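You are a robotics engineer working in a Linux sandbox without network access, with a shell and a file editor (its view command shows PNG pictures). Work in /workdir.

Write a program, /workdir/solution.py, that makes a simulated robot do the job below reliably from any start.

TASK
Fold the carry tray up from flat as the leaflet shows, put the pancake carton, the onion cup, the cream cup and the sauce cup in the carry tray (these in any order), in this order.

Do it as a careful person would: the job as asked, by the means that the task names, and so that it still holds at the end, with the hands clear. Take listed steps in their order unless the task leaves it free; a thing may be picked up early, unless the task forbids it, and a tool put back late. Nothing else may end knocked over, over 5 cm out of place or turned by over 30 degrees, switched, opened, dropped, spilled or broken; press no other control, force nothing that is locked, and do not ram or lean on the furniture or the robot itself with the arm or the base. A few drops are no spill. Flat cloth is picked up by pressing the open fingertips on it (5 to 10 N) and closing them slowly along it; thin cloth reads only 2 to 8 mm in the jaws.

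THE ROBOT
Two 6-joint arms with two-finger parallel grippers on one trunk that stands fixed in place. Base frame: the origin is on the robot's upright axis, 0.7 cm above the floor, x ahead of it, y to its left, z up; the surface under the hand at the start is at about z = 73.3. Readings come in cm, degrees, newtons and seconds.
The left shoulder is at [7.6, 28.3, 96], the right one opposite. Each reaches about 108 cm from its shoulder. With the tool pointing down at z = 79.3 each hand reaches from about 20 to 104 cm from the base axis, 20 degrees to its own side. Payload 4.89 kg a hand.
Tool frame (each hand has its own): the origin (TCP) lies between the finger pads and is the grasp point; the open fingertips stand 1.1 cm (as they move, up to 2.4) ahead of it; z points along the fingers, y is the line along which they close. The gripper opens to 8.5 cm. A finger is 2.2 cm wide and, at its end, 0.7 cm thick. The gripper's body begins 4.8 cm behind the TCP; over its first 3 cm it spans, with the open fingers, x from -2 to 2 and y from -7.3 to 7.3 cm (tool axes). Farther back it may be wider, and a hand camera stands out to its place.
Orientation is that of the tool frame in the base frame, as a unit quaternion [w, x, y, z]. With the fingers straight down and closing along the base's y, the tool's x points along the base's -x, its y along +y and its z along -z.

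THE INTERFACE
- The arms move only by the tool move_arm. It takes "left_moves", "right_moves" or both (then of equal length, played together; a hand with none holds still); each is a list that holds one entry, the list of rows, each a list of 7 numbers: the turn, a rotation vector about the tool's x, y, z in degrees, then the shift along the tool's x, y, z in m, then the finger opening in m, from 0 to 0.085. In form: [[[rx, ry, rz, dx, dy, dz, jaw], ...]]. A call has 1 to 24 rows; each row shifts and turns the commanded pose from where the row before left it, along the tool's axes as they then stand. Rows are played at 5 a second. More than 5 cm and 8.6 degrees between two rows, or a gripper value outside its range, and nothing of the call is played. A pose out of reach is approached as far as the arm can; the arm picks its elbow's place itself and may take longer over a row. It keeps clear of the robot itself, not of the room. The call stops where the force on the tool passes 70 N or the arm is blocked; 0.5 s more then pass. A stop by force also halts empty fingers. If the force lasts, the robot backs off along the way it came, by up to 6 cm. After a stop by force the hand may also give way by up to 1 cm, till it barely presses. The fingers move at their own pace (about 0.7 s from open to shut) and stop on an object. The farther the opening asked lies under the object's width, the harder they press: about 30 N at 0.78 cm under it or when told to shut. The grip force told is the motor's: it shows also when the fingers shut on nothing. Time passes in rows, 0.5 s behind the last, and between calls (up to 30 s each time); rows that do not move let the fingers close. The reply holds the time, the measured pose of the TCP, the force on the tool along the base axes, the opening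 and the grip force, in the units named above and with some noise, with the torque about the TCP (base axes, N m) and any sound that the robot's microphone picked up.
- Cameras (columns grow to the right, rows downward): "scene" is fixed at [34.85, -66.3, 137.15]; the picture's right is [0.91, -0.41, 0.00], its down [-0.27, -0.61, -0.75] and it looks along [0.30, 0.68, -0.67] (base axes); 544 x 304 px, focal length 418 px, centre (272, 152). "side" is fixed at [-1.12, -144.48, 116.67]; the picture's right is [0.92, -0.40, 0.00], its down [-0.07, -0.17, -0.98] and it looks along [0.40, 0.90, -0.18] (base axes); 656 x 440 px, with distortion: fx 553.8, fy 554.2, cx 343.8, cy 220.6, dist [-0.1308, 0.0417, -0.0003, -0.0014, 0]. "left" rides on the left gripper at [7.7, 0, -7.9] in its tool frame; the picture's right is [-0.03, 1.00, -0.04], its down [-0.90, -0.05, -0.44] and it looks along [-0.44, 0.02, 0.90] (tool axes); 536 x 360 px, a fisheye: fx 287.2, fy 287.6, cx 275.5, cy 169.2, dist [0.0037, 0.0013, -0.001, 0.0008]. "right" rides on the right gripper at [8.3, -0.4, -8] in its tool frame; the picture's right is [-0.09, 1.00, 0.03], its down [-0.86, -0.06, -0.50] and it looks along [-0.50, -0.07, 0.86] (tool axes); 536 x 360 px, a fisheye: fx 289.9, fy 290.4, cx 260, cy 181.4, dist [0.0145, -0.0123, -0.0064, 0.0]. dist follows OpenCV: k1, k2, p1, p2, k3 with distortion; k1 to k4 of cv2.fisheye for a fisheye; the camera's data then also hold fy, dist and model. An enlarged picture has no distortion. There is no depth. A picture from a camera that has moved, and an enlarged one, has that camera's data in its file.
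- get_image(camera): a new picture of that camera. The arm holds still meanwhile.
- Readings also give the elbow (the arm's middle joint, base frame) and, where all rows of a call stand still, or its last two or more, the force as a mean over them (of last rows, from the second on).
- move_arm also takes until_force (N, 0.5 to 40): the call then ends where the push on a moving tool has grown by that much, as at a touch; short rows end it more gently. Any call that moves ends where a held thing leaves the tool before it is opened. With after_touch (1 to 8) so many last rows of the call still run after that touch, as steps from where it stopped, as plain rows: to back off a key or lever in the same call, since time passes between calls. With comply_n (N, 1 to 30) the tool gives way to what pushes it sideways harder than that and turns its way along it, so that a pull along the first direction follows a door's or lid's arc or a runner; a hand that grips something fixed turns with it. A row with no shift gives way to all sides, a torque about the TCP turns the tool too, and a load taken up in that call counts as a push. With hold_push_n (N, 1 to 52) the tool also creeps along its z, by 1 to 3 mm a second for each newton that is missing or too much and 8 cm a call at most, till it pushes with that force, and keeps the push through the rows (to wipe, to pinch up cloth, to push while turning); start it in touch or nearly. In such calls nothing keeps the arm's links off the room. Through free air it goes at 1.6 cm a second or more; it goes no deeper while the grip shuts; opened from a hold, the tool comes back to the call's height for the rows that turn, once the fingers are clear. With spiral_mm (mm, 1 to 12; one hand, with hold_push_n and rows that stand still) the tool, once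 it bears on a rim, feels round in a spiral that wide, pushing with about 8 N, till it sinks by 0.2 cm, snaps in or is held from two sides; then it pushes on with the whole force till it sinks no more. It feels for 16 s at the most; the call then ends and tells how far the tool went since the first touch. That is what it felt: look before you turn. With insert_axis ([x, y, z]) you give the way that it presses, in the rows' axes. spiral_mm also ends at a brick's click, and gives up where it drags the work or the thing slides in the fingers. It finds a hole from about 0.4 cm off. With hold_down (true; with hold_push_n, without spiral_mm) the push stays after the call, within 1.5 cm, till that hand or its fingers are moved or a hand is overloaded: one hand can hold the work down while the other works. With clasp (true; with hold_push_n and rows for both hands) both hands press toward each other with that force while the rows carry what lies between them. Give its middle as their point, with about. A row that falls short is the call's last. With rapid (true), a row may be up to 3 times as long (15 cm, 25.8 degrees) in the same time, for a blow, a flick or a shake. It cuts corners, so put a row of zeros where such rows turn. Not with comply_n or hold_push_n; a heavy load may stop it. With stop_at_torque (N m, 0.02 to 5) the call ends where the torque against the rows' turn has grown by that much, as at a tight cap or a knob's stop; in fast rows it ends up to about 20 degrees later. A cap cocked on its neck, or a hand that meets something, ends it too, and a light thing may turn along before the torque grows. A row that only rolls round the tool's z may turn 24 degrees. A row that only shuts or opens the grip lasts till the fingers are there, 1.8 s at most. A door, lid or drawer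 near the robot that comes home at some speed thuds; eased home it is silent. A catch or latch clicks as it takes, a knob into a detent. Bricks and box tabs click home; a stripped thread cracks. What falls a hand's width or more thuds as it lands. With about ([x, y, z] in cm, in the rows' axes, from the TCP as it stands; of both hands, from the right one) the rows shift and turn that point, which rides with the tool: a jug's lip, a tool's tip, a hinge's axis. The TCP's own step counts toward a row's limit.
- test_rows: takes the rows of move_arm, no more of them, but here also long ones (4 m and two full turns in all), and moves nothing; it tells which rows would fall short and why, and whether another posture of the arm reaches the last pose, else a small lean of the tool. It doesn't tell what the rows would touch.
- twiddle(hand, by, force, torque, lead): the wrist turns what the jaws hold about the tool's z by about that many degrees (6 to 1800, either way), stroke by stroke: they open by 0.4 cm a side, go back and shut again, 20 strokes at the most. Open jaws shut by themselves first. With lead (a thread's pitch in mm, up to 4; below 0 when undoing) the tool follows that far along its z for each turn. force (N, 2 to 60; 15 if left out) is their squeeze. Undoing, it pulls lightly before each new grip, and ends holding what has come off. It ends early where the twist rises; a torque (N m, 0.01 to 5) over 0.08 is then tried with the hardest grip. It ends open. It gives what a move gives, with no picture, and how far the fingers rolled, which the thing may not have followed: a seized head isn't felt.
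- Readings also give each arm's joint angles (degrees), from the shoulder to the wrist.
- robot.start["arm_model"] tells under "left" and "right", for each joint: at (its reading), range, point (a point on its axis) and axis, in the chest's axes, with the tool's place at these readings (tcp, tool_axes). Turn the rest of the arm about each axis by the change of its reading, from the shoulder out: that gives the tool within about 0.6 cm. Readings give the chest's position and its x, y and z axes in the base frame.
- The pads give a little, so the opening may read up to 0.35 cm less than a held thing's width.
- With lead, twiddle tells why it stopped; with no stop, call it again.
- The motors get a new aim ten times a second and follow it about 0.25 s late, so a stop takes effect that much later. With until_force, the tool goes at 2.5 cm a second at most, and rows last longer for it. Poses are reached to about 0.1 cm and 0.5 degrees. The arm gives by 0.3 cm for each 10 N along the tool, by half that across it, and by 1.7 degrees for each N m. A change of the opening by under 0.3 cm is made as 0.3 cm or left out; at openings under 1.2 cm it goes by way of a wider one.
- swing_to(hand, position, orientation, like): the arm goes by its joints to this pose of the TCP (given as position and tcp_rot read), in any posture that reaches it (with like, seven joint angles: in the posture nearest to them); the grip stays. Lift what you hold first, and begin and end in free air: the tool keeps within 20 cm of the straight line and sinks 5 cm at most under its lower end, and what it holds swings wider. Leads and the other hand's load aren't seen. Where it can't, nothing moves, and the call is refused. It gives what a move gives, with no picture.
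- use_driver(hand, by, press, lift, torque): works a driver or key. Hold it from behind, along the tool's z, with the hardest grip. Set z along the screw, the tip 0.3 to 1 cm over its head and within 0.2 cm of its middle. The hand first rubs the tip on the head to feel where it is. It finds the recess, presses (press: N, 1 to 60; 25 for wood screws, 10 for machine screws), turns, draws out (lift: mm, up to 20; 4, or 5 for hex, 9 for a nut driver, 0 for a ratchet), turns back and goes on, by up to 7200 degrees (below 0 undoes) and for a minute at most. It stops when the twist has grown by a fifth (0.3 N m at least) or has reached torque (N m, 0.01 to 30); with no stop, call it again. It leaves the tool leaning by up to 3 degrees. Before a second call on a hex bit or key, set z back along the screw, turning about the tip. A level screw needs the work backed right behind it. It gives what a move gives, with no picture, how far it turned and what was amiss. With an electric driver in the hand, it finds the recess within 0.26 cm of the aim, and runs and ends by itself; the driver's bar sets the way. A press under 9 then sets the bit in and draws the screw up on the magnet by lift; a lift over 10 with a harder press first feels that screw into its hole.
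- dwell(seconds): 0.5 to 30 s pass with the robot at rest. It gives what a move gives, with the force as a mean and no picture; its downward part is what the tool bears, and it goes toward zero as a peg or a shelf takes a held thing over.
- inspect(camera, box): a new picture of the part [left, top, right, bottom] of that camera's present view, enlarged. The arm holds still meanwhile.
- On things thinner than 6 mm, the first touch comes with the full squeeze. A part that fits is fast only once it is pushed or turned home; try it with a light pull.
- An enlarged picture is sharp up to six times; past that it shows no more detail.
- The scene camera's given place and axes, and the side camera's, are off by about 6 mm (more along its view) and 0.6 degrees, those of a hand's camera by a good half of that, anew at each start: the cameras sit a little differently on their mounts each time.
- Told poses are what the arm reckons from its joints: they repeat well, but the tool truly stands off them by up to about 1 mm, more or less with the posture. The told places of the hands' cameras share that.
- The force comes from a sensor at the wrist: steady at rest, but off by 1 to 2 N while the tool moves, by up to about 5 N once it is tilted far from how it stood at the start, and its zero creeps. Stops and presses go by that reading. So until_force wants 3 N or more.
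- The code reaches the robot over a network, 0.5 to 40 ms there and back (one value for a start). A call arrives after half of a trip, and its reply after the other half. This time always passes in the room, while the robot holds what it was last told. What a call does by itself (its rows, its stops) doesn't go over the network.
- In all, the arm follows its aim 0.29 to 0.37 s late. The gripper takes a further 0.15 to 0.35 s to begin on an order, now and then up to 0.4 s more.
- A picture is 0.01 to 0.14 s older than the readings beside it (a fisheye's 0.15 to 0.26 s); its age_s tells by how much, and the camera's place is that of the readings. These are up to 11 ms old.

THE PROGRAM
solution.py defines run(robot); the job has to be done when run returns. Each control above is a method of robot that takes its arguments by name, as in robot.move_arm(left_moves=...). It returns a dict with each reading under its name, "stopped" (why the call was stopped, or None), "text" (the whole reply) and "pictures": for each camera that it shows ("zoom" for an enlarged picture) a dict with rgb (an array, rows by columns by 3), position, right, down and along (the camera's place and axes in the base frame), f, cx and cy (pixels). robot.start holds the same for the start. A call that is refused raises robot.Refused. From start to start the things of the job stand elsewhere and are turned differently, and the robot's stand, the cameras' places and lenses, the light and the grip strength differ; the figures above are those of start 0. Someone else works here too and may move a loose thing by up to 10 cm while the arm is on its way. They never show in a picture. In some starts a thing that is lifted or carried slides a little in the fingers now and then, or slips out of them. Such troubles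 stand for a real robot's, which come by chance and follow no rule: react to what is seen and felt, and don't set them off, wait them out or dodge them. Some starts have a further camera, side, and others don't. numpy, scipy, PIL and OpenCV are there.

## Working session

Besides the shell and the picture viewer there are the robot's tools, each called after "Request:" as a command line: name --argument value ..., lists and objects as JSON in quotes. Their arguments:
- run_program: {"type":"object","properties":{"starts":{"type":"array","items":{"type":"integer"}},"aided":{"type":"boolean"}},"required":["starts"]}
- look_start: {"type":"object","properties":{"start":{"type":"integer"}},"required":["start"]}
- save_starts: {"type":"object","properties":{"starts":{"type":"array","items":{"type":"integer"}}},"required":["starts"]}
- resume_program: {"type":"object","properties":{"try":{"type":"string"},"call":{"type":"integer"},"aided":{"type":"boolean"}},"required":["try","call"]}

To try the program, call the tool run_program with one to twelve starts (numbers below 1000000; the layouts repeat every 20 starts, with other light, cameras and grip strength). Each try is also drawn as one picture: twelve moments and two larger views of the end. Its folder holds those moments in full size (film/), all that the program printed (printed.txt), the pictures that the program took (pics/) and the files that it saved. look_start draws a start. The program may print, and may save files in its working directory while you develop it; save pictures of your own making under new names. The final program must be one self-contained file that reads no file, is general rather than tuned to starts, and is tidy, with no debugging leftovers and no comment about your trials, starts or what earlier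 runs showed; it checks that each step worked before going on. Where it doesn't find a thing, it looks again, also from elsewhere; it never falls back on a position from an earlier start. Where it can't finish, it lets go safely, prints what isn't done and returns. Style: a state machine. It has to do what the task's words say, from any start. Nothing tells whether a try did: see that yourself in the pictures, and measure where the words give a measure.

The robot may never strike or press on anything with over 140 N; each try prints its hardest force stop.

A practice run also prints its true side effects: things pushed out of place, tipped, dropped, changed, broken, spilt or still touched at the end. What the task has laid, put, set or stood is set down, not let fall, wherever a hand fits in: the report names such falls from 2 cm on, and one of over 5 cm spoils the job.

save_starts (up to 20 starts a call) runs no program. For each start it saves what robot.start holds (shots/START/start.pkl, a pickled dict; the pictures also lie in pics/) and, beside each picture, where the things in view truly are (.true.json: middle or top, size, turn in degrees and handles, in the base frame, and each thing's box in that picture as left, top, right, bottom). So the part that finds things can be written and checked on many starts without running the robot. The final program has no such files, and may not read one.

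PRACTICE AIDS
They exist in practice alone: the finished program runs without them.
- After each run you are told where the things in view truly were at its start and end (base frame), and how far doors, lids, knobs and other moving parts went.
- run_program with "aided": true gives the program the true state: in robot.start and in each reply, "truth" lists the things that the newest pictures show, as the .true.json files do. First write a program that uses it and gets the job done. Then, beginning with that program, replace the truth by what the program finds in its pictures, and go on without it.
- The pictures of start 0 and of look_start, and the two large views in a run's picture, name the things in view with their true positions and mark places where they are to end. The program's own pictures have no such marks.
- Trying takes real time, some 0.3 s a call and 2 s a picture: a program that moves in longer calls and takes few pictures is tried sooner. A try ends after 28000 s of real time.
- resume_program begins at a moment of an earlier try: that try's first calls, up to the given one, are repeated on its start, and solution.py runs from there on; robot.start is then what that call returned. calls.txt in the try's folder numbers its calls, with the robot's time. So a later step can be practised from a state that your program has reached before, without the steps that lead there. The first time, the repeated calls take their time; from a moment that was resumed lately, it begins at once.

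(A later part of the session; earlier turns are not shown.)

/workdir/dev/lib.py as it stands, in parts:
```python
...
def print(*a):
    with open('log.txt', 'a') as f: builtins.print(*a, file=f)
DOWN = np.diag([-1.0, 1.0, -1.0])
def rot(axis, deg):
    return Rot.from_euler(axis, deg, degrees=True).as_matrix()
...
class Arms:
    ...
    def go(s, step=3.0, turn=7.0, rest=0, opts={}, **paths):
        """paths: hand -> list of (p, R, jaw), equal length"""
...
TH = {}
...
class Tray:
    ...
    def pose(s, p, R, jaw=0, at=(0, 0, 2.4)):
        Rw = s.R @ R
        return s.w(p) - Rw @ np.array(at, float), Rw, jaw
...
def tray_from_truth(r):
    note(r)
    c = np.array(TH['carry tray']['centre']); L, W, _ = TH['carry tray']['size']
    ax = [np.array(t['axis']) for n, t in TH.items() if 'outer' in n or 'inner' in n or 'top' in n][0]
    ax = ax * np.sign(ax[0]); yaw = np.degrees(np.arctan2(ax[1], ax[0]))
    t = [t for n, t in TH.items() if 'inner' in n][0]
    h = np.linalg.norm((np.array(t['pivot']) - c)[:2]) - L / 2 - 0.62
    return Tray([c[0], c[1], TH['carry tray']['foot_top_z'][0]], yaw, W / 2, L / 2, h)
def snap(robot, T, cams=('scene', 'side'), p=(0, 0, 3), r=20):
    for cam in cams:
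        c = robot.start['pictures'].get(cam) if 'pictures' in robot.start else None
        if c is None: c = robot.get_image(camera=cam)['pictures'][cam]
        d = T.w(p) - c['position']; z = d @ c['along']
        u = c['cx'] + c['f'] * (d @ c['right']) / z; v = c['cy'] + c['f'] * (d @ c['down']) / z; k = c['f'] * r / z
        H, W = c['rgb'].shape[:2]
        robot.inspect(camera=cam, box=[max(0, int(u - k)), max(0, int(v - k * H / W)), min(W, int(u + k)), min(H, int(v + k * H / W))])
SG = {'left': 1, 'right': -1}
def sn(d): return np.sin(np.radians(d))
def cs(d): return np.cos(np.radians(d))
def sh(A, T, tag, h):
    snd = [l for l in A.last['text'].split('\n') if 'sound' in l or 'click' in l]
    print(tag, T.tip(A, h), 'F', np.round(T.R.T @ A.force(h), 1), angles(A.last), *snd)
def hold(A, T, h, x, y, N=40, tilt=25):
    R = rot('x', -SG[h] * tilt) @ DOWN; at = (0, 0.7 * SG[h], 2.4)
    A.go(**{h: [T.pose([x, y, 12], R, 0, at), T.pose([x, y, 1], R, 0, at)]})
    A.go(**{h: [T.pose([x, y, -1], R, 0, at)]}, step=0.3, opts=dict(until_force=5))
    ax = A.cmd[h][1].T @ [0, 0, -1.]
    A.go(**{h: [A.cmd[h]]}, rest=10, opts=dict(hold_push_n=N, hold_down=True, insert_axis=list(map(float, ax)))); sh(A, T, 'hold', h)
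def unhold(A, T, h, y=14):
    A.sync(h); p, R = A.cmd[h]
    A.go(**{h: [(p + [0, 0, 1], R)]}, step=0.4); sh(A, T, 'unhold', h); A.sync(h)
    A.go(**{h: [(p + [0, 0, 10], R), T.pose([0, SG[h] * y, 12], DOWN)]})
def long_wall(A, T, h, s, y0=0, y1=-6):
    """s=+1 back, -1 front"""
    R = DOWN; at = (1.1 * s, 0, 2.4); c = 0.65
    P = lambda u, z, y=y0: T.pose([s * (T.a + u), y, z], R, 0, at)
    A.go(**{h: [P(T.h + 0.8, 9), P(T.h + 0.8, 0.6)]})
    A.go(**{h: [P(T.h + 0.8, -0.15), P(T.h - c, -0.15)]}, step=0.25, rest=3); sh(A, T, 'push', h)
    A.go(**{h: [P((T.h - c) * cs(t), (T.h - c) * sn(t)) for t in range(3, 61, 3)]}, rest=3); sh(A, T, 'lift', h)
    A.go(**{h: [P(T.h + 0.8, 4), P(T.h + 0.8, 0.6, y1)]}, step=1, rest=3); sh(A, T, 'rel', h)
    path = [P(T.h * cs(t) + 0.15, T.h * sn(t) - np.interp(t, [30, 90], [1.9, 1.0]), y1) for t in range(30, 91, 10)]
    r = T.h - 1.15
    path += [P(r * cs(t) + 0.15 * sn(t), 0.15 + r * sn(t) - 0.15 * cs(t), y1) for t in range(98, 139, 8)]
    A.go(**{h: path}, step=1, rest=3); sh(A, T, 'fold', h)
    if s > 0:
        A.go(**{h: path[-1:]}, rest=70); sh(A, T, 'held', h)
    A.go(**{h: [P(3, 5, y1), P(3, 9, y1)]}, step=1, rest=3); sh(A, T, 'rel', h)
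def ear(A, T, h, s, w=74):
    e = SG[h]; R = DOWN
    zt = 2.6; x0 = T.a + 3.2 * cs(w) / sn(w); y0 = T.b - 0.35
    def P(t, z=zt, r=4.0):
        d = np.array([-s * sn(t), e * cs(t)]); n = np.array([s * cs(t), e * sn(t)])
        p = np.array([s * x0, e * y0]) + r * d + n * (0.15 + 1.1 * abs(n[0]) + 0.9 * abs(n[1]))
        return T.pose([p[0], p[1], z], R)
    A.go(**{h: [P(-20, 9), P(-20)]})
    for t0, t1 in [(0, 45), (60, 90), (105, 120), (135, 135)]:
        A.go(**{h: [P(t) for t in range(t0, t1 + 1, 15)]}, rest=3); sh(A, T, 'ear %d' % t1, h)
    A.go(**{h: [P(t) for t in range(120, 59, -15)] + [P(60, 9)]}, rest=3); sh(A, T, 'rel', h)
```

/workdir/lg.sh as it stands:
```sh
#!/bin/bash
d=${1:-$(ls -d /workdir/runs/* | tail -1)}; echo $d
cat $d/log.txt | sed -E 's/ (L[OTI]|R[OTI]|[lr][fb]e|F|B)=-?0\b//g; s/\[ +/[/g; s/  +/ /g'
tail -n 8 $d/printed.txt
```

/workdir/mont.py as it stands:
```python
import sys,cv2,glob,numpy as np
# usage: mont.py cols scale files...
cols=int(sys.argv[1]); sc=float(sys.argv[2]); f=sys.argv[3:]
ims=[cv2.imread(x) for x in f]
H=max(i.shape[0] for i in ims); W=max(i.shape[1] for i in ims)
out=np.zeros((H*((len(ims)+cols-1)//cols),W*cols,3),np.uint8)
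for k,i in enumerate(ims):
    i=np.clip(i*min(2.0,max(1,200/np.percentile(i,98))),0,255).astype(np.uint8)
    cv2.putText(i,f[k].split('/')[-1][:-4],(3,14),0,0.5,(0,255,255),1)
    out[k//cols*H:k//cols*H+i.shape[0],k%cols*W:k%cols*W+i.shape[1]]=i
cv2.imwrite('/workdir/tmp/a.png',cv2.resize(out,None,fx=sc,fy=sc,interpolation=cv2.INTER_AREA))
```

Request:
run_program --starts '[6]' --aided true

```text
start 6: the program ran to its end; ended at 109 s after 41 calls; force stops 0; side effects: carry is still touched; picture: runs/007_start6/film.png
truly, at the start (base frame, cm): carry tray middle [52.5, 0.0, 74.4], turned -91.0 degrees; pancake carton middle [45.8, 33.5, 76.3], turned 147.0 degrees; carry tray inside top [52.9, 0.0, 74.6], turned -91.0 degrees; onion cup middle [57.8, 34.6, 75.9], turned -116.0 degrees; cream cup middle [45.4, -27.5, 75.9], turned -41.0 degrees; sauce cup middle [64.7, -25.7, 75.9], turned -94.0 degrees; carry tray right inner wall middle [52.2, -17.4, 74.4], turned to 0.0 degrees (shut 90.0, open 0.0); carry tray right wall top middle [52.2, -14.6, 74.4], turned to 0.0 degrees (shut 90.0, open 0.0); carry tray right back ear middle [62.4, -12.6, 74.4], turned to 0.0 degrees (shut 90.0, open 0.0); carry tray right outer wall middle [52.3, -11.8, 74.4], turned to 0.0 degrees (shut 90.0, open 0.0); carry tray right front ear middle [42.1, -12.2, 74.4], turned to 0.0 degrees (shut 90.0, open 0.0); carry tray back wall middle [62.8, -0.1, 74.4], turned to 0.0 degrees (shut 90.0, open 0.0); carry tray left inner wall middle [52.8, 17.4, 74.4], turned to 0.0 degrees (shut 90.0, open 0.0); carry tray left wall top middle [52.7, 14.7, 74.4], turned to 0.0 degrees (shut 90.0, open 0.0); carry tray front wall middle [42.2, 0.2, 74.4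], turned to 0.0 degrees (shut 90.0, open 0.0); carry tray left back ear middle [62.9, 12.3, 74.4], turned to 0.0 degrees (shut 90.0, open 0.0)
truly, at the end (base frame, cm): carry tray middle [52.8, 0.0, 74.4], turned -91.0 degrees; pancake carton middle [45.8, 33.5, 76.3], turned 147.0 degrees; carry tray inside top [53.2, 0.0, 74.6], turned -91.0 degrees; onion cup middle [57.8, 34.6, 75.9], turned -116.0 degrees; cream cup middle [45.4, -27.5, 75.9], turned -41.0 degrees; sauce cup middle [64.7, -25.7, 75.9], turned -94.0 degrees; carry tray back wall middle [61.2, -0.1, 76.9], turned to 76.2 degrees (shut 90.0, open 0.0); carry tray left outer wall middle [53.0, 11.9, 74.4], turned to 0.1 degrees (shut 90.0, open 0.0); carry tray left back ear middle [61.4, 12.4, 76.7], turned to -0.9 degrees (shut 90.0, open 0.0); carry tray left wall top middle [53.0, 14.7, 74.4], turned to -0.0 degrees (shut 90.0, open 0.0); carry tray front wall middle [44.0, 0.1, 76.7], turned to 65.0 degrees (shut 90.0, open 0.0); carry tray right inner wall middle [52.6, -17.4, 74.4], turned to -0.0 degrees (shut 90.0, open 0.0); carry tray right back ear middle [57.9, -10.3, 77.5], turned to 69.2 degrees (shut 90.0, open 0.0); carry tray right wall top middle [52.6, -14.6, 74.4], turned to -0.0 degrees (shut 90.0, open 0.0); carry tray left inner wall middle [53.0, 17.4, 74.4], turned to -0.0 degrees (shut 90.0, open 0.0); carry tray left front ear middle [44.2, 12.6, 76.6], turned to 0.0 degrees (shut 90.0, open 0.0)
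truly, parts that move: carry tray right inner wall turns from 90 (shut) to 0 (open) degrees: 0 at the start, 0 to 0 on the way, -0 at the end; carry tray right wall top turns from 90 (shut) to 0 (open) degrees: 0 at the start, 0 to 0 on the way, -0 at the end; carry tray right back ear turns from 90 (shut) to 0 (open) degrees: 0 at the start, -0.9 to 132.7 on the way, 69.2 at the end; carry tray right outer wall turns from 90 (shut) to 0 (open) degrees: 0 at the start, 0 to 0.1 on the way, 0.1 at the end; carry tray right front ear turns from 90 (shut) to 0 (open) degrees: 0 at the start, 0 to 134.4 on the way, 70 at the end; carry tray back wall turns from 90 (shut) to 0 (open) degrees: 0 at the start, 0 to 134.6 on the way, 76.2 at the end; carry tray left inner wall turns from 90 (shut) to 0 (open) degrees: 0 at the start, 0 to 0 on the way, -0 at the end; carry tray left wall top turns from 90 (shut) to 0 (open) degrees: 0 at the start, 0 to 0 on the way, -0 at the end
```

```bash
cd /workdir; ./lg.sh; d=$(ls -d runs/* | tail -1); tail -n 4 $d/calls.txt | cut -c1-100; python3 mont.py 2 1 $d/pics/*zoom.png
```

```text
/workdir/runs/007_start6
[52.5 0. 74.3] 7.8 9.3 4.983019828209314
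STOPPED stopped in row 6 (left hand): the force on the tool changed by as much as was asked; the c
hold [-2.96 2.4 0.23] F [-8.4 2.2 34. ] tray [52.5, 0.0, 74.4] -91.0 t0
push [13.77 -0.06 0.04] F [15. 0. -0.1] B=1 tray [52.5, 0.0, 74.4] -91.0 t0
lift [11.43 -0.06 4.31] F [10.8 -0.6 8.4] B=60 tray [52.5, 0.0, 74.4] -91.0 t0
rel [14.66 -6.06 0.59] F [0.4 0.3 -0.4] B=28 tray [52.5, 0.0, 74.4] -91.0 t0
fold [6.33 -6.08 2.94] F [4.9 -1.5 1.5] B=134 tray [52.5, 0.0, 74.4] -91.0 t0
held [6.31 -6.09 2.92] F [4.6 -1.4 1.4] B=135 lbe=-1 rbe=-1 tray [52.5, 0.0, 74.4] -91.0 t0
rel [11.91 -6.08 8.94] F [-0.4 0.1 -0.8] B=80 lbe=-1 rbe=-1 tray [52.5, 0.0, 74.4] -91.0 t0
unhold [-2.92 2.38 0.27] F [-2.2 -1.3 16. ] B=80 lbe=-1 rbe=-1 tray [52.5, 0.0, 74.4] -91.0 t0
STOPPED stopped in row 4 (left hand): the force on the tool changed by as much as was asked; the c
hold [2.94 2.34 0.24] F [-9.2 1.6 34. ] B=80 lbe=-1 rbe=-1 tray [52.5, 0.1, 74.4] -91.0 t0
push [-13.75 -0.05 0.01] F [-14.4 -0.4 7.6] B=80 lbe=-1 rbe=-1 tray [52.6, 0.1, 74.4] -91.0 t0
lift [-11.63 -0.11 4. ] F [-15.4 -2.5 11.2] F=54 B=80 lbe=-1 rbe=-1 tray [52.8, 0.0, 74.4] -91.0 t0
rel [-14.78 -6.04 0.54] F [0.2 0.2 -0.3] F=24 B=80 lbe=-1 rbe=-1 tray [52.8, 0.0, 74.4] -91.0 t0
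fold [-6.23 -6.06 2.96] F [-1.8 -0.5 4.5] F=132 B=80 lbe=-1 tray [52.8, 0.0, 74.4] -91.0 t0
rel [-11.95 -6.09 8.88] F [-0. 0.3 -0.9] F=68 B=80 lbe=-1 rbe=-1 tray [52.8, 0.0, 74.4] -91.0 t0
ear 45 [-7.05 -13. 2.52] F [-1. -0.2 -0. ] F=86 B=80 lbe=-1 rfe=30 tray [52.8, 0.0, 74.4] -91.0 t0
ear 90 [-4.77 -10.12 2.52] F [-0.7 -1.2 -0.1] F=84 B=80 lbe=-1 rfe=96 rbe=-1 tray [52.8, 0.0, 74.4] -91.0 t0
ear 120 [-4.54 -8.31 2.47] F [0.3 -1. -0.1] F=71 B=80 lbe=-1 rfe=123 rbe=-1 tray [52.8, 0.0, 74.4] -91.0 t0
ear 135 [-4.78 -7.36 2.54] F [0.2 -1. 0.2] F=67 B=80 lbe=-1 rfe=134 rbe=-1 tray [52.8, 0.0, 74.4] -91.0 t0
rel [-6.05 -12.31 8.89] F [0. -0.2 -0.9] F=65 B=80 lbe=-1 rfe=70 tray [52.8, 0.0, 74.4] -91.0 t0
ear 45 [7. -12.96 2.52] F [1.2 -0.5 -1.1] F=65 B=90 lbe=-1 rfe=70 rbe=36 tray [52.8, 0.0, 74.4] -91.0 t0
ear 90 [4.65 -10.05 2.51] F [0.5 -1.4 -0.4] F=65 B=90 lbe=-1 rfe=70 rbe=96 tray [52.8, 0.0, 74.4] -91.0 t0
ear 120 [4.47 -8.27 2.53] F [0.1 -1. -0.1] F=65 B=83 lbe=-1 rfe=70 rbe=122 tray [52.8, 0.0, 74.4] -91.0 t0
ear 135 [4.7 -7.26 2.54] F [0. -0.8 -0.3] F=65 B=79 lbe=-1 rfe=70 rbe=133 tray [52.8, 0.0, 74.4] -91.0 t0
rel [5.91 -12.25 8.88] F [-0.2 0. -0.4] F=65 B=76 lbe=-1 rfe=70 rbe=69 tray [52.8, 0.0, 74.4] -91.0 t0
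38 105.6 s move_arm
39 108.9 s move_arm
40 108.9 s inspect
41 109.0 s inspect
```

View /workdir/tmp/a.png

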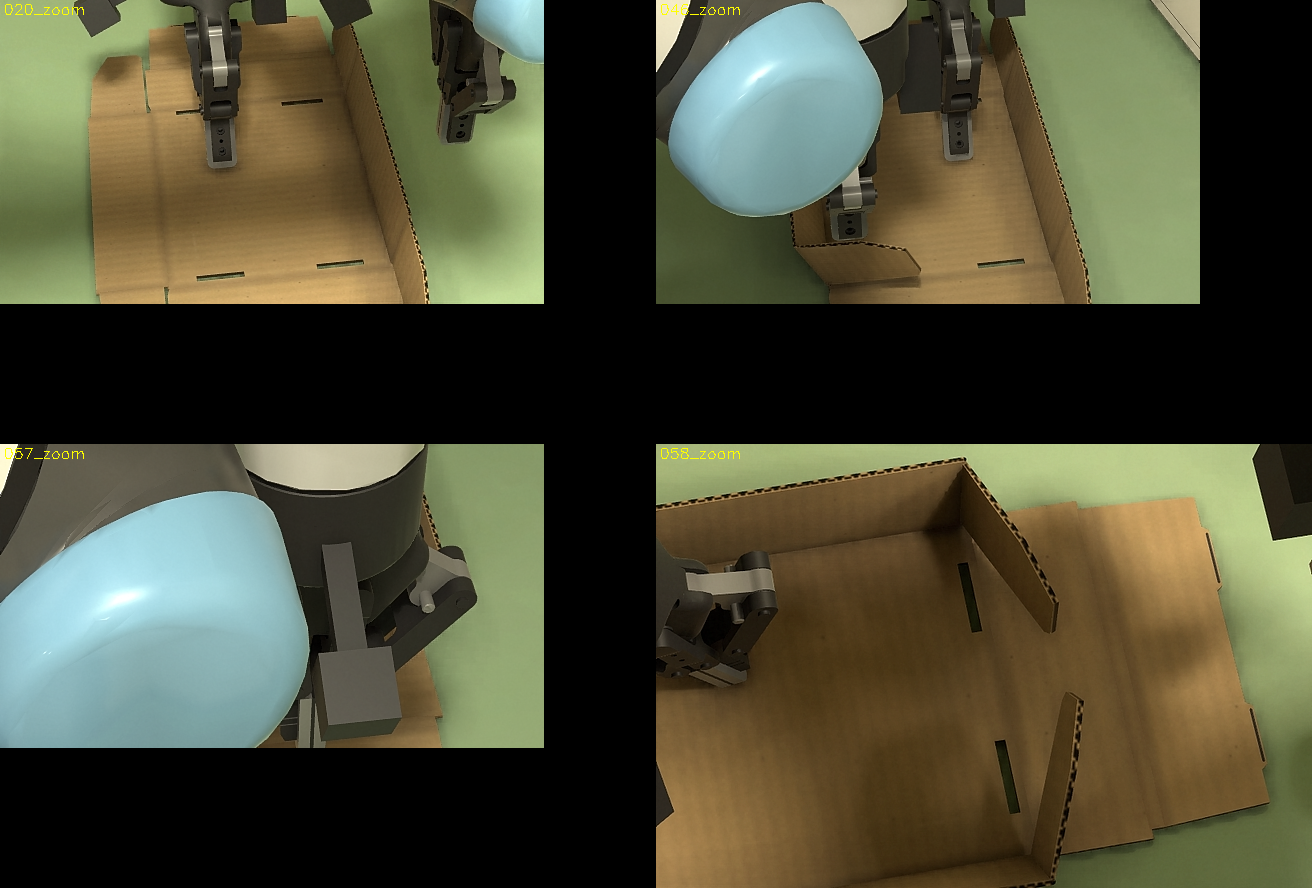

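```bash
cd /workdir; cat >> dev/lib.py <<'EOF'
def end_lift(A, T, h):
    e = SG[h]; R = rot('z', -90 * e) @ DOWN; at = (-1.1, 0, 2.4); c = 0.35; L = 2 * T.h + 0.55
    P = lambda u, z: T.pose([0, e * (T.b + u), z], R, 0, at)
    A.go(**{h: [P(L + 0.8, 8), P(L + 0.8, 0.6)]})
    A.go(**{h: [P(L + 0.8, -0.15), P(L - c, -0.15)]}, step=0.25, rest=3); sh(A, T, 'push', h)
    for t0, t1 in [(2, 10), (12, 20), (22, 40), (42, 56)]:
        A.go(**{h: [P((L - c) * cs(t), (L - c) * sn(t)) for t in range(t0, t1 + 1, 2)]}, rest=3); sh(A, T, 'lift', h)
    A.go(**{h: [P(L + 0.8, 8), P(L + 0.8, 2.2)]}, step=1, rest=3); sh(A, T, 'rel', h)
    for t0, t1 in [(25, 50), (55, 70), (75, 80), (85, 90), (95, 95), (100, 100)]:
        A.go(**{h: [P(L * cs(t) + 0.15, L * sn(t) - np.interp(t, [25, 90], [2.2, 1.3])) for t in range(t0, t1 + 1, 5)]}, rest=3); sh(A, T, 'raise %d' % t1, h)
EOF
cat > dev/e1.py <<'EOF'
def run(robot):
    A = Arms(robot); T = Tray([52.8, 0, 74.3], -1, 7.8, 9.3, 5.0)
    h='right'; e=-1
    end_lift(A, T, h)
    snap(robot, T, ['side'], p=(0, -8, 4), r=13)
    R = rot('z', -90 * e) @ DOWN
    def P(t, r=4.0):
        at = (-1.1 if t <= 90 else 1.1, 0, 2.4)
        return T.pose([0, e * (T.b - r * sn(t)), 5.3 + r * cs(t)], R, 0, at)
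    for t in [30, 45, 60, 75, 90]:
        A.go(right=[P(t)], step=0.6, rest=3); sh(A, T, 'roll %d' % t, h)
        if t in (60,90): snap(robot, T, ['side'], p=(0, -8, 4), r=13)
    for t in [105, 120, 135, 150, 160, 165]:
        A.go(right=[P(t, np.interp(t, [90, 135], [2, 3.5]))], step=0.6, rest=3); sh(A, T, 'roll %d' % t, h)
        if t in (120,150,165): snap(robot, T, ['side'], p=(0, -8, 4), r=13)
    A.go(right=[P(120, 3.5)], step=0.6, rest=3); sh(A, T, 'rel', h)
EOF
cat dev/lib.py dev/e1.py > solution.py
```

```text
(no output)
```

Request:
resume_program --try "runs/007_start6" --call 39 --aided true

```text
start 6: the program ran to its end; ended at 159 s after 37 calls; force stops 0; side effects: carry is still touched; picture: runs/008_start6/film.png
truly, at the start (base frame, cm): carry tray middle [52.5, 0.0, 74.4], turned -91.0 degrees; pancake carton middle [45.8, 33.5, 76.3], turned 147.0 degrees; carry tray inside top [52.9, 0.0, 74.6], turned -91.0 degrees; onion cup middle [57.8, 34.6, 75.9], turned -116.0 degrees; cream cup middle [45.4, -27.5, 75.9], turned -41.0 degrees; sauce cup middle [64.7, -25.7, 75.9], turned -94.0 degrees; carry tray right inner wall middle [52.2, -17.4, 74.4], turned to 0.0 degrees (shut 90.0, open 0.0); carry tray right wall top middle [52.2, -14.6, 74.4], turned to 0.0 degrees (shut 90.0, open 0.0); carry tray right back ear middle [62.4, -12.6, 74.4], turned to 0.0 degrees (shut 90.0, open 0.0); carry tray right outer wall middle [52.3, -11.8, 74.4], turned to 0.0 degrees (shut 90.0, open 0.0); carry tray right front ear middle [42.1, -12.2, 74.4], turned to 0.0 degrees (shut 90.0, open 0.0); carry tray back wall middle [62.8, -0.1, 74.4], turned to 0.0 degrees (shut 90.0, open 0.0); carry tray left inner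 wall middle [52.8, 17.4, 74.4], turned to 0.0 degrees (shut 90.0, open 0.0); carry tray left wall top middle [52.7, 14.7, 74.4], turned to 0.0 degrees (shut 90.0, open 0.0); carry tray front wall middle [42.2, 0.2, 74.4], turned to 0.0 degrees (shut 90.0, open 0.0); carry tray left back ear middle [62.9, 12.3, 74.4], turned to 0.0 degrees (shut 90.0, open 0.0)
truly, at the end (base frame, cm): carry tray middle [52.8, 0.0, 74.4], turned -91.0 degrees; pancake carton middle [45.8, 33.5, 76.3], turned 147.0 degrees; carry tray inside top [53.3, 0.0, 74.6], turned -91.0 degrees; onion cup middle [57.8, 34.6, 75.9], turned -116.0 degrees; cream cup middle [45.4, -27.5, 75.9], turned -41.0 degrees; sauce cup middle [64.7, -25.7, 75.9], turned -94.0 degrees; carry tray back wall middle [61.2, -0.1, 76.9], turned to 76.2 degrees (shut 90.0, open 0.0); carry tray right back ear middle [57.9, -10.3, 77.5], turned to 69.2 degrees (shut 90.0, open 0.0); carry tray right front ear middle [46.8, -10.1, 77.9], turned to 70.0 degrees (shut 90.0, open 0.0); carry tray right outer wall middle [52.7, -11.8, 74.5], turned to 1.9 degrees (shut 90.0, open 0.0); carry tray left outer wall middle [53.0, 11.8, 74.4], turned to 0.0 degrees (shut 90.0, open 0.0); carry tray left back ear middle [61.4, 12.4, 76.7], turned to -0.9 degrees (shut 90.0, open 0.0); carry tray front wall middle [44.0, 0.1, 76.7], turned to 65.0 degrees (shut 90.0, open 0.0); carry tray right wall top middle [52.6, -14.6, 74.6], turned to -0.9 degrees (shut 90.0, open 0.0); carry tray left wall top middle [53.0, 14.6, 74.4], turned to -0.0 degrees (shut 90.0, open 0.0); carry tray right inner wall middle [52.6, -17.4, 74.6], turned to -0.5 degrees (shut 90.0, open 0.0)
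truly, parts that move: carry tray right inner wall turns from 90 (shut) to 0 (open) degrees: 0 at the start, -0.5 to 7.2 on the way, -0.5 at the end; carry tray right wall top turns from 90 (shut) to 0 (open) degrees: 0 at the start, -0.9 to 8.2 on the way, -0.9 at the end; carry tray right back ear turns from 90 (shut) to 0 (open) degrees: 0 at the start, -0.9 to 132.7 on the way, 69.2 at the end; carry tray right outer wall turns from 90 (shut) to 0 (open) degrees: 0 at the start, 0 to 12 on the way, 1.9 at the end; carry tray right front ear turns from 90 (shut) to 0 (open) degrees: 0 at the start, 0 to 134.4 on the way, 70 at the end; carry tray back wall turns from 90 (shut) to 0 (open) degrees: 0 at the start, 0 to 134.6 on the way, 76.2 at the end; carry tray left inner wall turns from 90 (shut) to 0 (open) degrees: 0 at the start, 0 to 0 on the way, -0 at the end; carry tray left wall top turns from 90 (shut) to 0 (open) degrees: 0 at the start, 0 to 0 on the way, -0 at the end
```

```bash
cd /workdir; ./lg.sh | sed 's/tray \[52.8, 0.0, 74.4\] -91.0 t0//'; d=$(ls -d runs/* | tail -1); tail -n 2 $d/calls.txt | cut -c1-100; python3 mont.py 3 0.8 $d/pics/*zoom.png
```

```text
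/workdir/runs/008_start6
push [0.01 -20.75 -0.02] F [0.4 -5.9 4.8] F=65 B=76 lbe=-1 rfe=70 rbe=69 
lift [-0.02 -20.61 1.72] F [0.2 -4.3 -0.3] F=65 B=76 lbe=-1 rfe=70 rbe=69 RO=6 RT=4 RI=3 
lift [-0.01 -20.12 3.41] F [0.7 -4. -0.6] F=65 B=76 lbe=-1 rfe=70 rbe=69 RO=12 RT=8 RI=7 
lift [-0.02 -18.24 6.59] F [0.4 -0. -1. ] F=65 B=76 lbe=-1 rfe=70 rbe=69 RO=2 RT=-1 
lift [0.01 -16.18 8.44] F [0.2 -0.6 -0.4] F=65 B=76 lbe=-1 rfe=70 rbe=69 RO=2 RT=-1 
rel [-0.04 -21.75 2.13] F [-0.2 -0.1 -0.1] F=65 B=76 lbe=-1 rfe=70 rbe=69 RO=2 RT=-1 
raise 50 [-0.01 -17.37 6.22] F [-0.2 -0.2 -1.2] F=65 B=76 lbe=-1 rfe=70 rbe=69 RO=2 RT=-1 
raise 70 [0. -14.18 8.31] F [0.2 0. -0.6] F=65 B=76 lbe=-1 rfe=70 rbe=69 RO=2 RT=-1 
raise 80 [0.05 -12.47 8.92] F [-0.2 -0.3 -0.8] F=65 B=76 lbe=-1 rfe=70 rbe=69 RO=2 RT=-1 
raise 90 [0.04 -10.58 9.18] F [0.2 -0.3 -0.2] F=65 B=76 lbe=-1 rfe=70 rbe=69 RO=2 RT=-1 
raise 95 [0.03 -9.67 9.16] F [0.2 -0.2 -0.8] F=65 B=76 lbe=-1 rfe=70 rbe=69 RO=2 RT=-1 
raise 100 [0.03 -8.74 9.07] F [0.3 -0.2 -0.5] F=65 B=76 lbe=-1 rfe=70 rbe=69 RO=2 RT=-1 
roll 30 [0.02 -8.43 8.68] F [0.2 -0.3 -0.4] F=65 B=76 lbe=-1 rfe=70 rbe=69 RO=2 RT=-1 
roll 45 [0.02 -7.65 8.06] F [-0. -0.1 -0.2] F=65 B=76 lbe=-1 rfe=70 rbe=69 RO=2 RT=-1 
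roll 60 [-0.01 -6.94 7.24] F [0.2 -0.4 -0.3] F=65 B=76 lbe=-1 rfe=70 rbe=69 RO=2 RT=-1 
roll 75 [0.02 -6.57 6.3 ] F [0.1 0.1 -0.5] F=65 B=76 lbe=-1 rfe=70 rbe=69 RO=2 RT=-1 
roll 90 [0.05 -6.39 5.26] F [0. 0.1 -0.1] F=65 B=76 lbe=-1 rfe=70 rbe=69 RO=2 RT=-1 
roll 105 [0.02 -5.82 4.63] F [0. -0.2 -0.2] F=65 B=76 lbe=-1 rfe=70 rbe=69 RO=2 RT=-1 
roll 120 [-0.02 -5.6 3.76] F [-0.4 -0.2 -0.2] F=65 B=76 lbe=-1 rfe=70 rbe=69 RO=2 RT=-1 
roll 135 [-0.02 -5.71 2.79] F [-0.1 0.2 -0.3] F=65 B=76 lbe=-1 rfe=70 rbe=69 RO=2 RT=-1 
roll 150 [0.02 -6.47 2.24] F [0.1 0.4 -0.3] F=65 B=76 lbe=-1 rfe=70 rbe=69 RO=2 RT=-1 
roll 160 [0.03 -7.04 2. ] F [0.1 0.3 -0.2] F=65 B=76 lbe=-1 rfe=70 rbe=69 RO=2 RT=-1 
roll 165 [0.02 -7.36 1.89] F [0. 0.5 -0.4] F=65 B=76 lbe=-1 rfe=70 rbe=69 RO=2 RT=-1 
rel [-0.03 -5.22 3.53] F [-0. 0. -1.1] F=65 B=76 lbe=-1 rfe=70 rbe=69 RO=2 RT=-1 
75 156.7 s inspect
76 158.9 s move_arm
```

View /workdir/tmp/a.png

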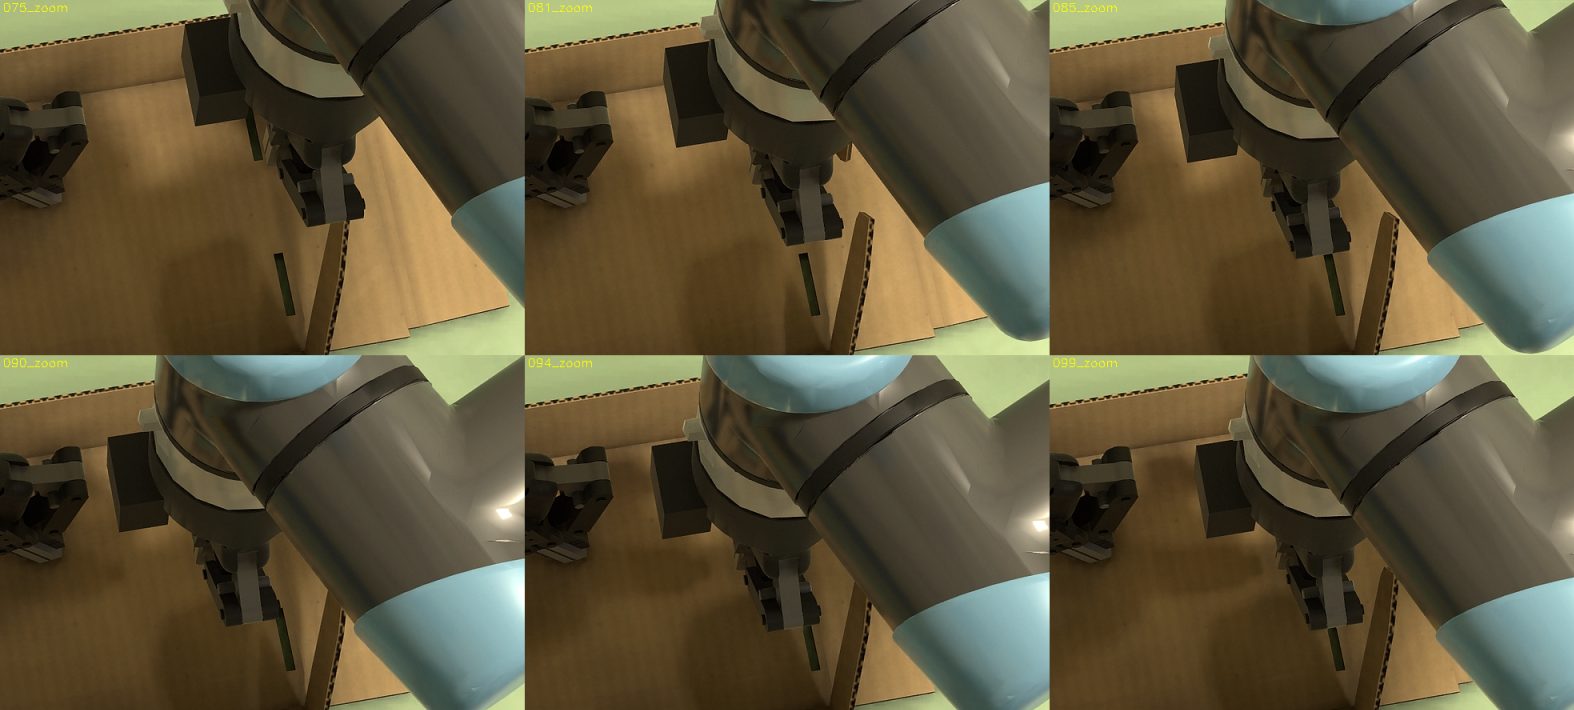

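```bash
cd /workdir; python3 - <<'EOF'
s=open('dev/lib.py').read()
i=s.index('def end_lift')
s=s[:i]+'''def end_lift(A, T, h):
    e = SG[h]; R = rot('z', -90 * e) @ DOWN; at = (-1.1, 0, 2.4); c = 0.55; L = 2 * T.h + 0.55
    P = lambda u, z: T.pose([0, e * (T.b + u), z], R, 0, at)
    A.go(**{h: [P(L + 0.8, 8), P(L + 0.8, 0.6)]})
    A.go(**{h: [P(L + 0.8, -0.15), P(L - c, -0.15)]}, step=0.25, rest=3); sh(A, T, 'push', h)
    r = lambda t: L - c - np.interp(t, [5, 25], [0, 0.25])
    for t0, t1 in [(2, 20), (22, 26), (28, 32), (34, 40), (42, 56)]:
        A.go(**{h: [P(r(t) * cs(t), r(t) * sn(t)) for t in range(t0, t1 + 1, 2)]}, rest=3); sh(A, T, 'lift', h)
    A.go(**{h: [P(L + 0.8, 8), P(L + 0.8, 0.6)]}, step=1, rest=3); sh(A, T, 'rel', h)
    if TH['carry tray %s outer wall' % h]['now'] < 12:
        c = 0.3
        A.go(**{h: [P(L + 0.8, -0.15), P(L - c, -0.15)]}, step=0.25, rest=3); sh(A, T, 'push2', h)
        for t0, t1 in [(2, 20), (22, 40), (42, 56)]:
            A.go(**{h: [P(r(t) * cs(t), r(t) * sn(t)) for t in range(t0, t1 + 1, 2)]}, rest=3); sh(A, T, 'lift2', h)
        A.go(**{h: [P(L + 0.8, 8), P(L + 0.8, 0.6)]}, step=1, rest=3); sh(A, T, 'rel', h)
    for t0, t1 in [(15, 50), (55, 70), (75, 80), (85, 90), (95, 95), (100, 100)]:
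        A.go(**{h: [P(L * cs(t) + 0.15, L * sn(t) - np.interp(t, [25, 90], [2.2, 1.3])) for t in range(t0, t1 + 1, 5)]}, rest=3); sh(A, T, 'raise %d' % t1, h)
'''
open('dev/lib.py','w').write(s)
s=open('dev/e1.py').read()
s=s.replace("snap(robot, T, ['side'], p=(0, -8, 4), r=13)","robot.get_image(camera='left')")
s+="""    A.go(right=[T.pose([0,-5,11],R), T.pose([0,-20,11],R)], rest=3); sh(A, T, 'rel', h)
    snap(robot, T, ['side'], p=(0, -8, 4), r=13)
"""
open('dev/e1.py','w').write(s)
EOF
cat dev/lib.py dev/e1.py > solution.py
```

```text
(no output)
```

Request:
resume_program --try "runs/007_start6" --call 39 --aided true

```text
start 6: the program ran to its end; ended at 181 s after 40 calls; force stops 2, the hardest at 100 N; side effects: carry is still touched; picture: runs/009_start6/film.png
truly, at the start (base frame, cm): carry tray middle [52.5, 0.0, 74.4], turned -91.0 degrees; pancake carton middle [45.8, 33.5, 76.3], turned 147.0 degrees; carry tray inside top [52.9, 0.0, 74.6], turned -91.0 degrees; onion cup middle [57.8, 34.6, 75.9], turned -116.0 degrees; cream cup middle [45.4, -27.5, 75.9], turned -41.0 degrees; sauce cup middle [64.7, -25.7, 75.9], turned -94.0 degrees; carry tray right inner wall middle [52.2, -17.4, 74.4], turned to 0.0 degrees (shut 90.0, open 0.0); carry tray right wall top middle [52.2, -14.6, 74.4], turned to 0.0 degrees (shut 90.0, open 0.0); carry tray right back ear middle [62.4, -12.6, 74.4], turned to 0.0 degrees (shut 90.0, open 0.0); carry tray right outer wall middle [52.3, -11.8, 74.4], turned to 0.0 degrees (shut 90.0, open 0.0); carry tray right front ear middle [42.1, -12.2, 74.4], turned to 0.0 degrees (shut 90.0, open 0.0); carry tray back wall middle [62.8, -0.1, 74.4], turned to 0.0 degrees (shut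 90.0, open 0.0); carry tray left inner wall middle [52.8, 17.4, 74.4], turned to 0.0 degrees (shut 90.0, open 0.0); carry tray left wall top middle [52.7, 14.7, 74.4], turned to 0.0 degrees (shut 90.0, open 0.0); carry tray front wall middle [42.2, 0.2, 74.4], turned to 0.0 degrees (shut 90.0, open 0.0); carry tray left back ear middle [62.9, 12.3, 74.4], turned to 0.0 degrees (shut 90.0, open 0.0)
truly, at the end (base frame, cm): carry tray middle [52.9, -0.8, 74.4], turned -90.0 degrees; pancake carton middle [45.8, 33.5, 76.3], turned 147.0 degrees; carry tray inside top [53.3, -0.8, 74.6], turned -90.0 degrees; cream cup middle [45.4, -27.5, 75.9], turned -41.0 degrees; sauce cup middle [64.7, -25.7, 75.9], turned -94.0 degrees; carry tray back wall middle [61.1, -0.9, 76.9], turned to 80.0 degrees (shut 90.0, open 0.0); carry tray left outer wall middle [53.0, 11.0, 74.4], turned to 0.0 degrees (shut 90.0, open 0.0); carry tray left back ear middle [61.2, 11.6, 76.7], turned to -0.9 degrees (shut 90.0, open 0.0); carry tray left wall top middle [53.0, 13.8, 74.4], turned to -0.0 degrees (shut 90.0, open 0.0); carry tray right inner wall middle [52.9, -11.1, 80.8], turned to 29.1 degrees (shut 90.0, open 0.0); carry tray right wall top middle [52.9, -12.9, 78.8], turned to 52.7 degrees (shut 90.0, open 0.0); carry tray front wall middle [44.3, -0.8, 76.8], turned to 70.1 degrees (shut 90.0, open 0.0); carry tray left inner wall middle [53.0, 16.6, 74.4], turned to -0.0 degrees (shut 90.0, open 0.0); carry tray right outer wall middle [52.9, -11.6, 76.5], turned to 54.4 degrees (shut 90.0, open 0.0); carry tray right back ear middle [57.7, -10.4, 77.4], turned to 80.9 degrees (shut 90.0, open 0.0); carry tray left front ear middle [44.4, 11.7, 76.7], turned to 0.0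 degrees (shut 90.0, open 0.0)
truly, parts that move: carry tray right inner wall turns from 90 (shut) to 0 (open) degrees: 0 at the start, -0.3 to 59.9 on the way, 29.1 at the end; carry tray right wall top turns from 90 (shut) to 0 (open) degrees: 0 at the start, 0 to 98.3 on the way, 52.7 at the end; carry tray right back ear turns from 90 (shut) to 0 (open) degrees: 0 at the start, 0 to 121.7 on the way, 80.9 at the end; carry tray right outer wall turns from 90 (shut) to 0 (open) degrees: 0 at the start, 0 to 96.6 on the way, 54.4 at the end; carry tray right front ear turns from 90 (shut) to 0 (open) degrees: 0 at the start, 0 to 124.2 on the way, 89.1 at the end; carry tray back wall turns from 90 (shut) to 0 (open) degrees: 0 at the start, 0 to 86.3 on the way, 80 at the end; carry tray left inner wall turns from 90 (shut) to 0 (open) degrees: 0 at the start, 0 to 0 on the way, -0 at the end; carry tray left wall top turns from 90 (shut) to 0 (open) degrees: 0 at the start, 0 to 0 on the way, -0 at the end
```

```bash
cd /workdir; ./lg.sh | sed 's/tray \[52.8, 0.0, 74.4\] -91.0 t0//; s/ lbe=-1//'; d=$(ls -d runs/* | tail -1); tail -n 2 $d/calls.txt | cut -c1-100; python3 mont.py 4 0.6 $(ls $d/pics/*left.png | tail -6) $d/pics/*zoom.png
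```

```text
/workdir/runs/009_start6
push [0.01 -20.74 -0.02] F [-0.3 -9.7 5. ] F=65 B=76 rfe=70 rbe=69 
lift [0.01 -19.95 3.37] F [-0.4 -8.9 1.4] F=65 B=76 rfe=70 rbe=69 RO=7 RT=13 RI=12 
lift [0. -19.41 4.33] F [-0.1 -7.9 2. ] F=65 B=76 rfe=70 rbe=69 RO=9 RT=19 RI=14 
lift [-0.01 -18.88 5.17] F [-0.3 -5.5 0.7] F=65 B=76 rfe=70 rbe=69 RO=14 RT=22 RI=14 
lift [-0.01 -18.03 6.26] F [-0.2 -4.3 0.8] F=65 B=76 rfe=70 rbe=69 RO=20 RT=25 RI=14 
lift [-0.02 -15.95 8.12] F [-0.7 -3.4 0.6] F=65 B=76 rfe=70 rbe=69 RO=35 RT=29 RI=13 
rel [0.01 -21.75 0.59] F [0.2 -0.1 -0.2] F=65 B=76 rfe=70 rbe=69 RO=11 RT=10 
push2 [0.01 -20.7 -0.03] F [0.1 -2.9 4.4] F=65 B=76 rfe=70 rbe=69 RO=11 RT=10 
lift2 [-0.03 -19.91 3.41] F [0. -0.9 -0.7] F=65 B=76 rfe=70 rbe=69 RO=16 RT=12 RI=1 
lift2 [0.04 -18.08 6.38] F [0.6 -1.9 -0.7] F=65 B=76 rfe=70 rbe=69 RO=29 RT=19 RI=5 
lift2 [-0.01 -16. 8.28] F [-0.2 -1.6 -1.4] F=65 B=74 rfe=70 rbe=71 RO=42 RT=22 RI=7 
rel [-0. -21.78 0.59] F [0. -0.4 -0.3] F=65 B=74 rfe=70 rbe=69 RO=16 RT=11 
raise 50 [-0. -17.35 6.24] F [-0.3 -1. -0.8] F=65 B=74 rfe=70 rbe=69 RO=36 RT=18 RI=5 
raise 70 [0.03 -14.17 8.33] F [-0.9 -1.6 -0.6] F=64 B=72 rfe=71 rbe=76 RO=55 RT=21 RI=7 
raise 80 [0.05 -12.39 8.96] F [-0.3 -1.5 -0.8] F=64 B=72 rfe=77 rbe=81 RO=66 RT=21 RI=7 
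raise 90 [0.02 -10.59 9.34] F [0.3 -1.6 -0.8] F=64 B=72 rfe=83 rbe=85 RO=77 RT=21 RI=6 
raise 95 [-0.01 -9.61 9.27] F [0.2 -1.5 0.6] F=64 B=72 rfe=88 rbe=87 RO=83 RT=21 RI=6 
raise 100 [0.01 -8.75 9.17] F [-0.1 -1.7 -0.2] F=64 B=72 rfe=94 rbe=91 RO=89 RT=20 RI=6 
roll 30 [0.01 -8.45 8.86] F [0.5 -1. 1.8] F=64 B=73 rfe=98 rbe=95 RO=92 RT=20 RI=6 
roll 45 [0.03 -7.6 8.24] F [0.5 -1.4 2.7] F=64 B=73 rfe=105 rbe=107 RO=95 RT=25 RI=9 
roll 60 [0.01 -6.9 7.48] F [0.3 -1.2 4.1] F=66 B=72 rfe=111 rbe=110 RO=97 RT=35 RI=12 
roll 75 [0.01 -6.48 6.62] F [0. 0.4 6.8] F=70 B=73 rfe=117 rbe=114 RO=97 RT=49 RI=13 
roll 90 [0.01 -6.3 5.87] F [-2.8 1.2 13.6] F=76 B=77 rfe=121 rbe=119 RO=96 RT=60 RI=15 
roll 105 [0.01 -6.24 5.66] F [-6.1 -15.5 26. ] F=77 B=78 rfe=123 rbe=120 RO=96 RT=59 RI=20 
roll 120 [0.04 -6.19 5.51] F [-9.2 -25. 42.6] F=79 B=79 rfe=124 rbe=121 RO=96 RT=57 RI=26 
roll 135 [0.07 -6.2 5.38] F [-13.2 -24.4 61.8] F=80 B=80 rfe=124 rbe=122 RO=95 RT=61 RI=24 
STOPPED stopped in row 3 (right hand): the force on the tool passed its limit at 78 N (the reading
roll 150 [0.23 -6.29 5.42] F [-0.8 -2.3 6.5] F=81 B=82 rfe=121 rbe=108 RO=93 RT=69 RI=18 tray [52.9, 0.1, 74.4] -91.0 t0
STOPPED stopped in row 6 (right hand): the force on the tool passed its limit at 100 N (the readin
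roll 160 [0.27 -6.42 4.98] F [-2.6 -0.6 7. ] F=89 B=85 rfe=110 rbe=90 RO=90 RT=89 RI=13 tray [53.0, 0.1, 74.4] -91.0 t0
roll 165 [0.06 -7.06 2. ] F [0.6 5.4 6.7] F=88 B=86 rfe=90 rbe=90 RO=89 RT=98 RI=60 tray [52.9, -0.8, 74.4] -90.0 t0
rel [0.03 -5.15 3.42] F [-0.5 0.3 0.6] F=84 B=84 rfe=89 rbe=89 RO=86 RT=81 RI=42 tray [52.9, -0.8, 74.4] -90.0 t0
rel [0.04 -19.97 10.77] F [-0.3 0.1 -1. ] F=70 B=80 rbe=81 RO=54 RT=53 RI=29 tray [52.9, -0.8, 74.4] -90.0 t0
78 180.5 s get_image
79 180.5 s inspect
```

View /workdir/tmp/a.png

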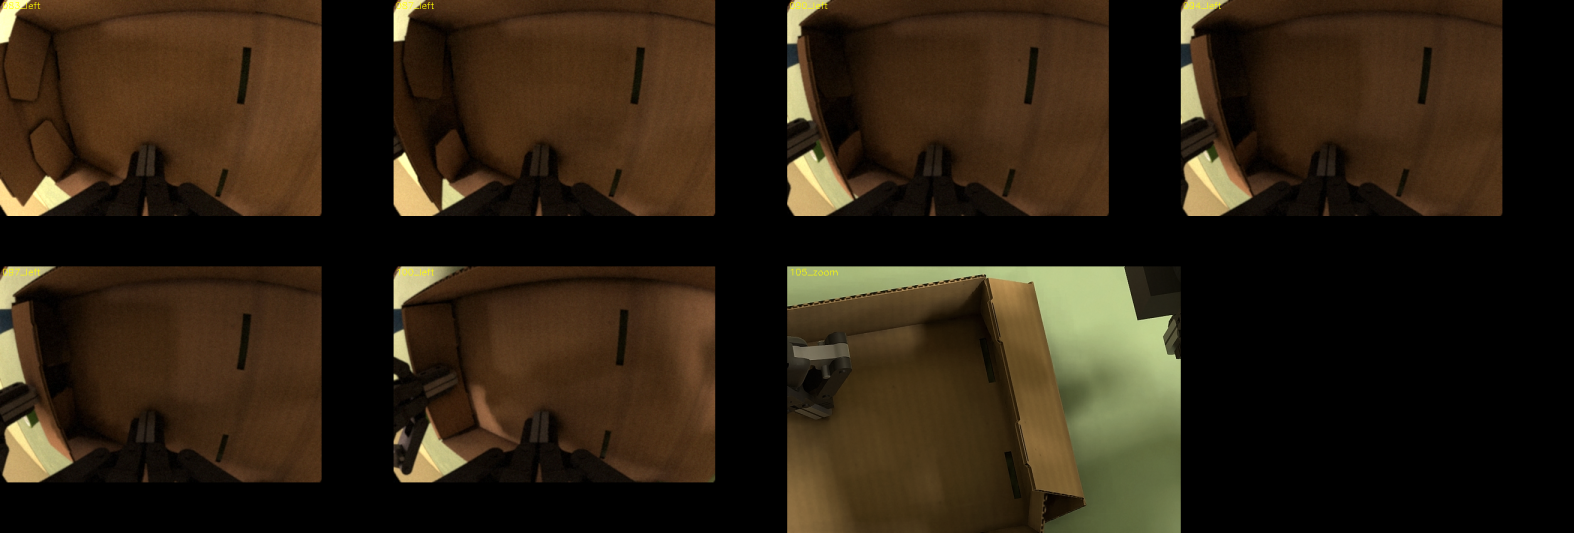

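```bash
cd /workdir; python3 - <<'EOF'
s=open('dev/lib.py').read()
s=s.replace('''    if s > 0:
        A.go(**{h: path[-1:]}, rest=70); sh(A, T, 'held', h)
    A.go(**{h: [P(3, 5, y1), P(3, 9, y1)]}, step=1, rest=3); sh(A, T, 'rel', h)
''','''    for k, d in enumerate(dw):
        if k: A.go(**{h: path[5:]}, step=1, rest=1)
        A.last = A.robot.dwell(seconds=d)
        A.go(**{h: [P(2.5, 4, y1)]}, step=1, rest=3); sh(A, T, 'rel after %d' % d, h)
    A.go(**{h: [P(3, 9, y1)]}, step=1, rest=3)
''').replace("y0=0, y1=-6):","y0=0, y1=-6, dw=(30,)):")
s=s.replace("def ear(A, T, h, s, w=74):","def ear(A, T, h, s, w=88, top=135, dw=(10,)):").replace("zt = 2.6","zt = 1.6")
s=s.replace('''    for t0, t1 in [(0, 45), (60, 90), (105, 120), (135, 135)]:
        A.go(**{h: [P(t) for t in range(t0, t1 + 1, 15)]}, rest=3); sh(A, T, 'ear %d' % t1, h)
    A.go(**{h: [P(t) for t in range(120, 59, -15)] + [P(60, 9)]}, rest=3); sh(A, T, 'rel', h)
''','''    A.go(**{h: [P(t) for t in range(0, 46, 15)]}, rest=3); sh(A, T, 'ear 45', h)
    for d in dw:
        A.go(**{h: [P(t) for t in range(60, top + 1, 15)]}, rest=3); sh(A, T, 'ear %d' % top, h)
        A.last = A.robot.dwell(seconds=d)
        A.go(**{h: [P(t) for t in range(top - 15, 59, -15)]}, rest=3); sh(A, T, 'rel after %d' % d, h)
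    A.go(**{h: [P(60, 9)]})
''')
open('dev/lib.py','w').write(s)
EOF
cp dev/e1.py dev/e_roll.py
cat > dev/e1.py <<'EOF'
def run(robot):
    A = Arms(robot); T = tray_from_truth(robot.start); print(T.c, T.a, T.b, T.h)
    hold(A, T, 'left', -3, 3)
    long_wall(A, T, 'right', 1, dw=(5, 10, 15, 30, 30))
    A.go(right=[T.pose([0, -14, 10], DOWN)])
    unhold(A, T, 'left', 6); hold(A, T, 'left', 3, 3, 45)
    long_wall(A, T, 'right', -1, dw=(30, 30))
    ear(A, T, 'right', -1, top=120, dw=(10, 20))
    ear(A, T, 'right', 1, top=135, dw=(10, 20))
    A.go(right=[T.pose([0, -22, 10], rot('z', 90) @ DOWN)], rest=100); sh(A, T, 'end', 'right')
EOF
cat dev/lib.py dev/e1.py > solution.py
```

```text
(no output)
```

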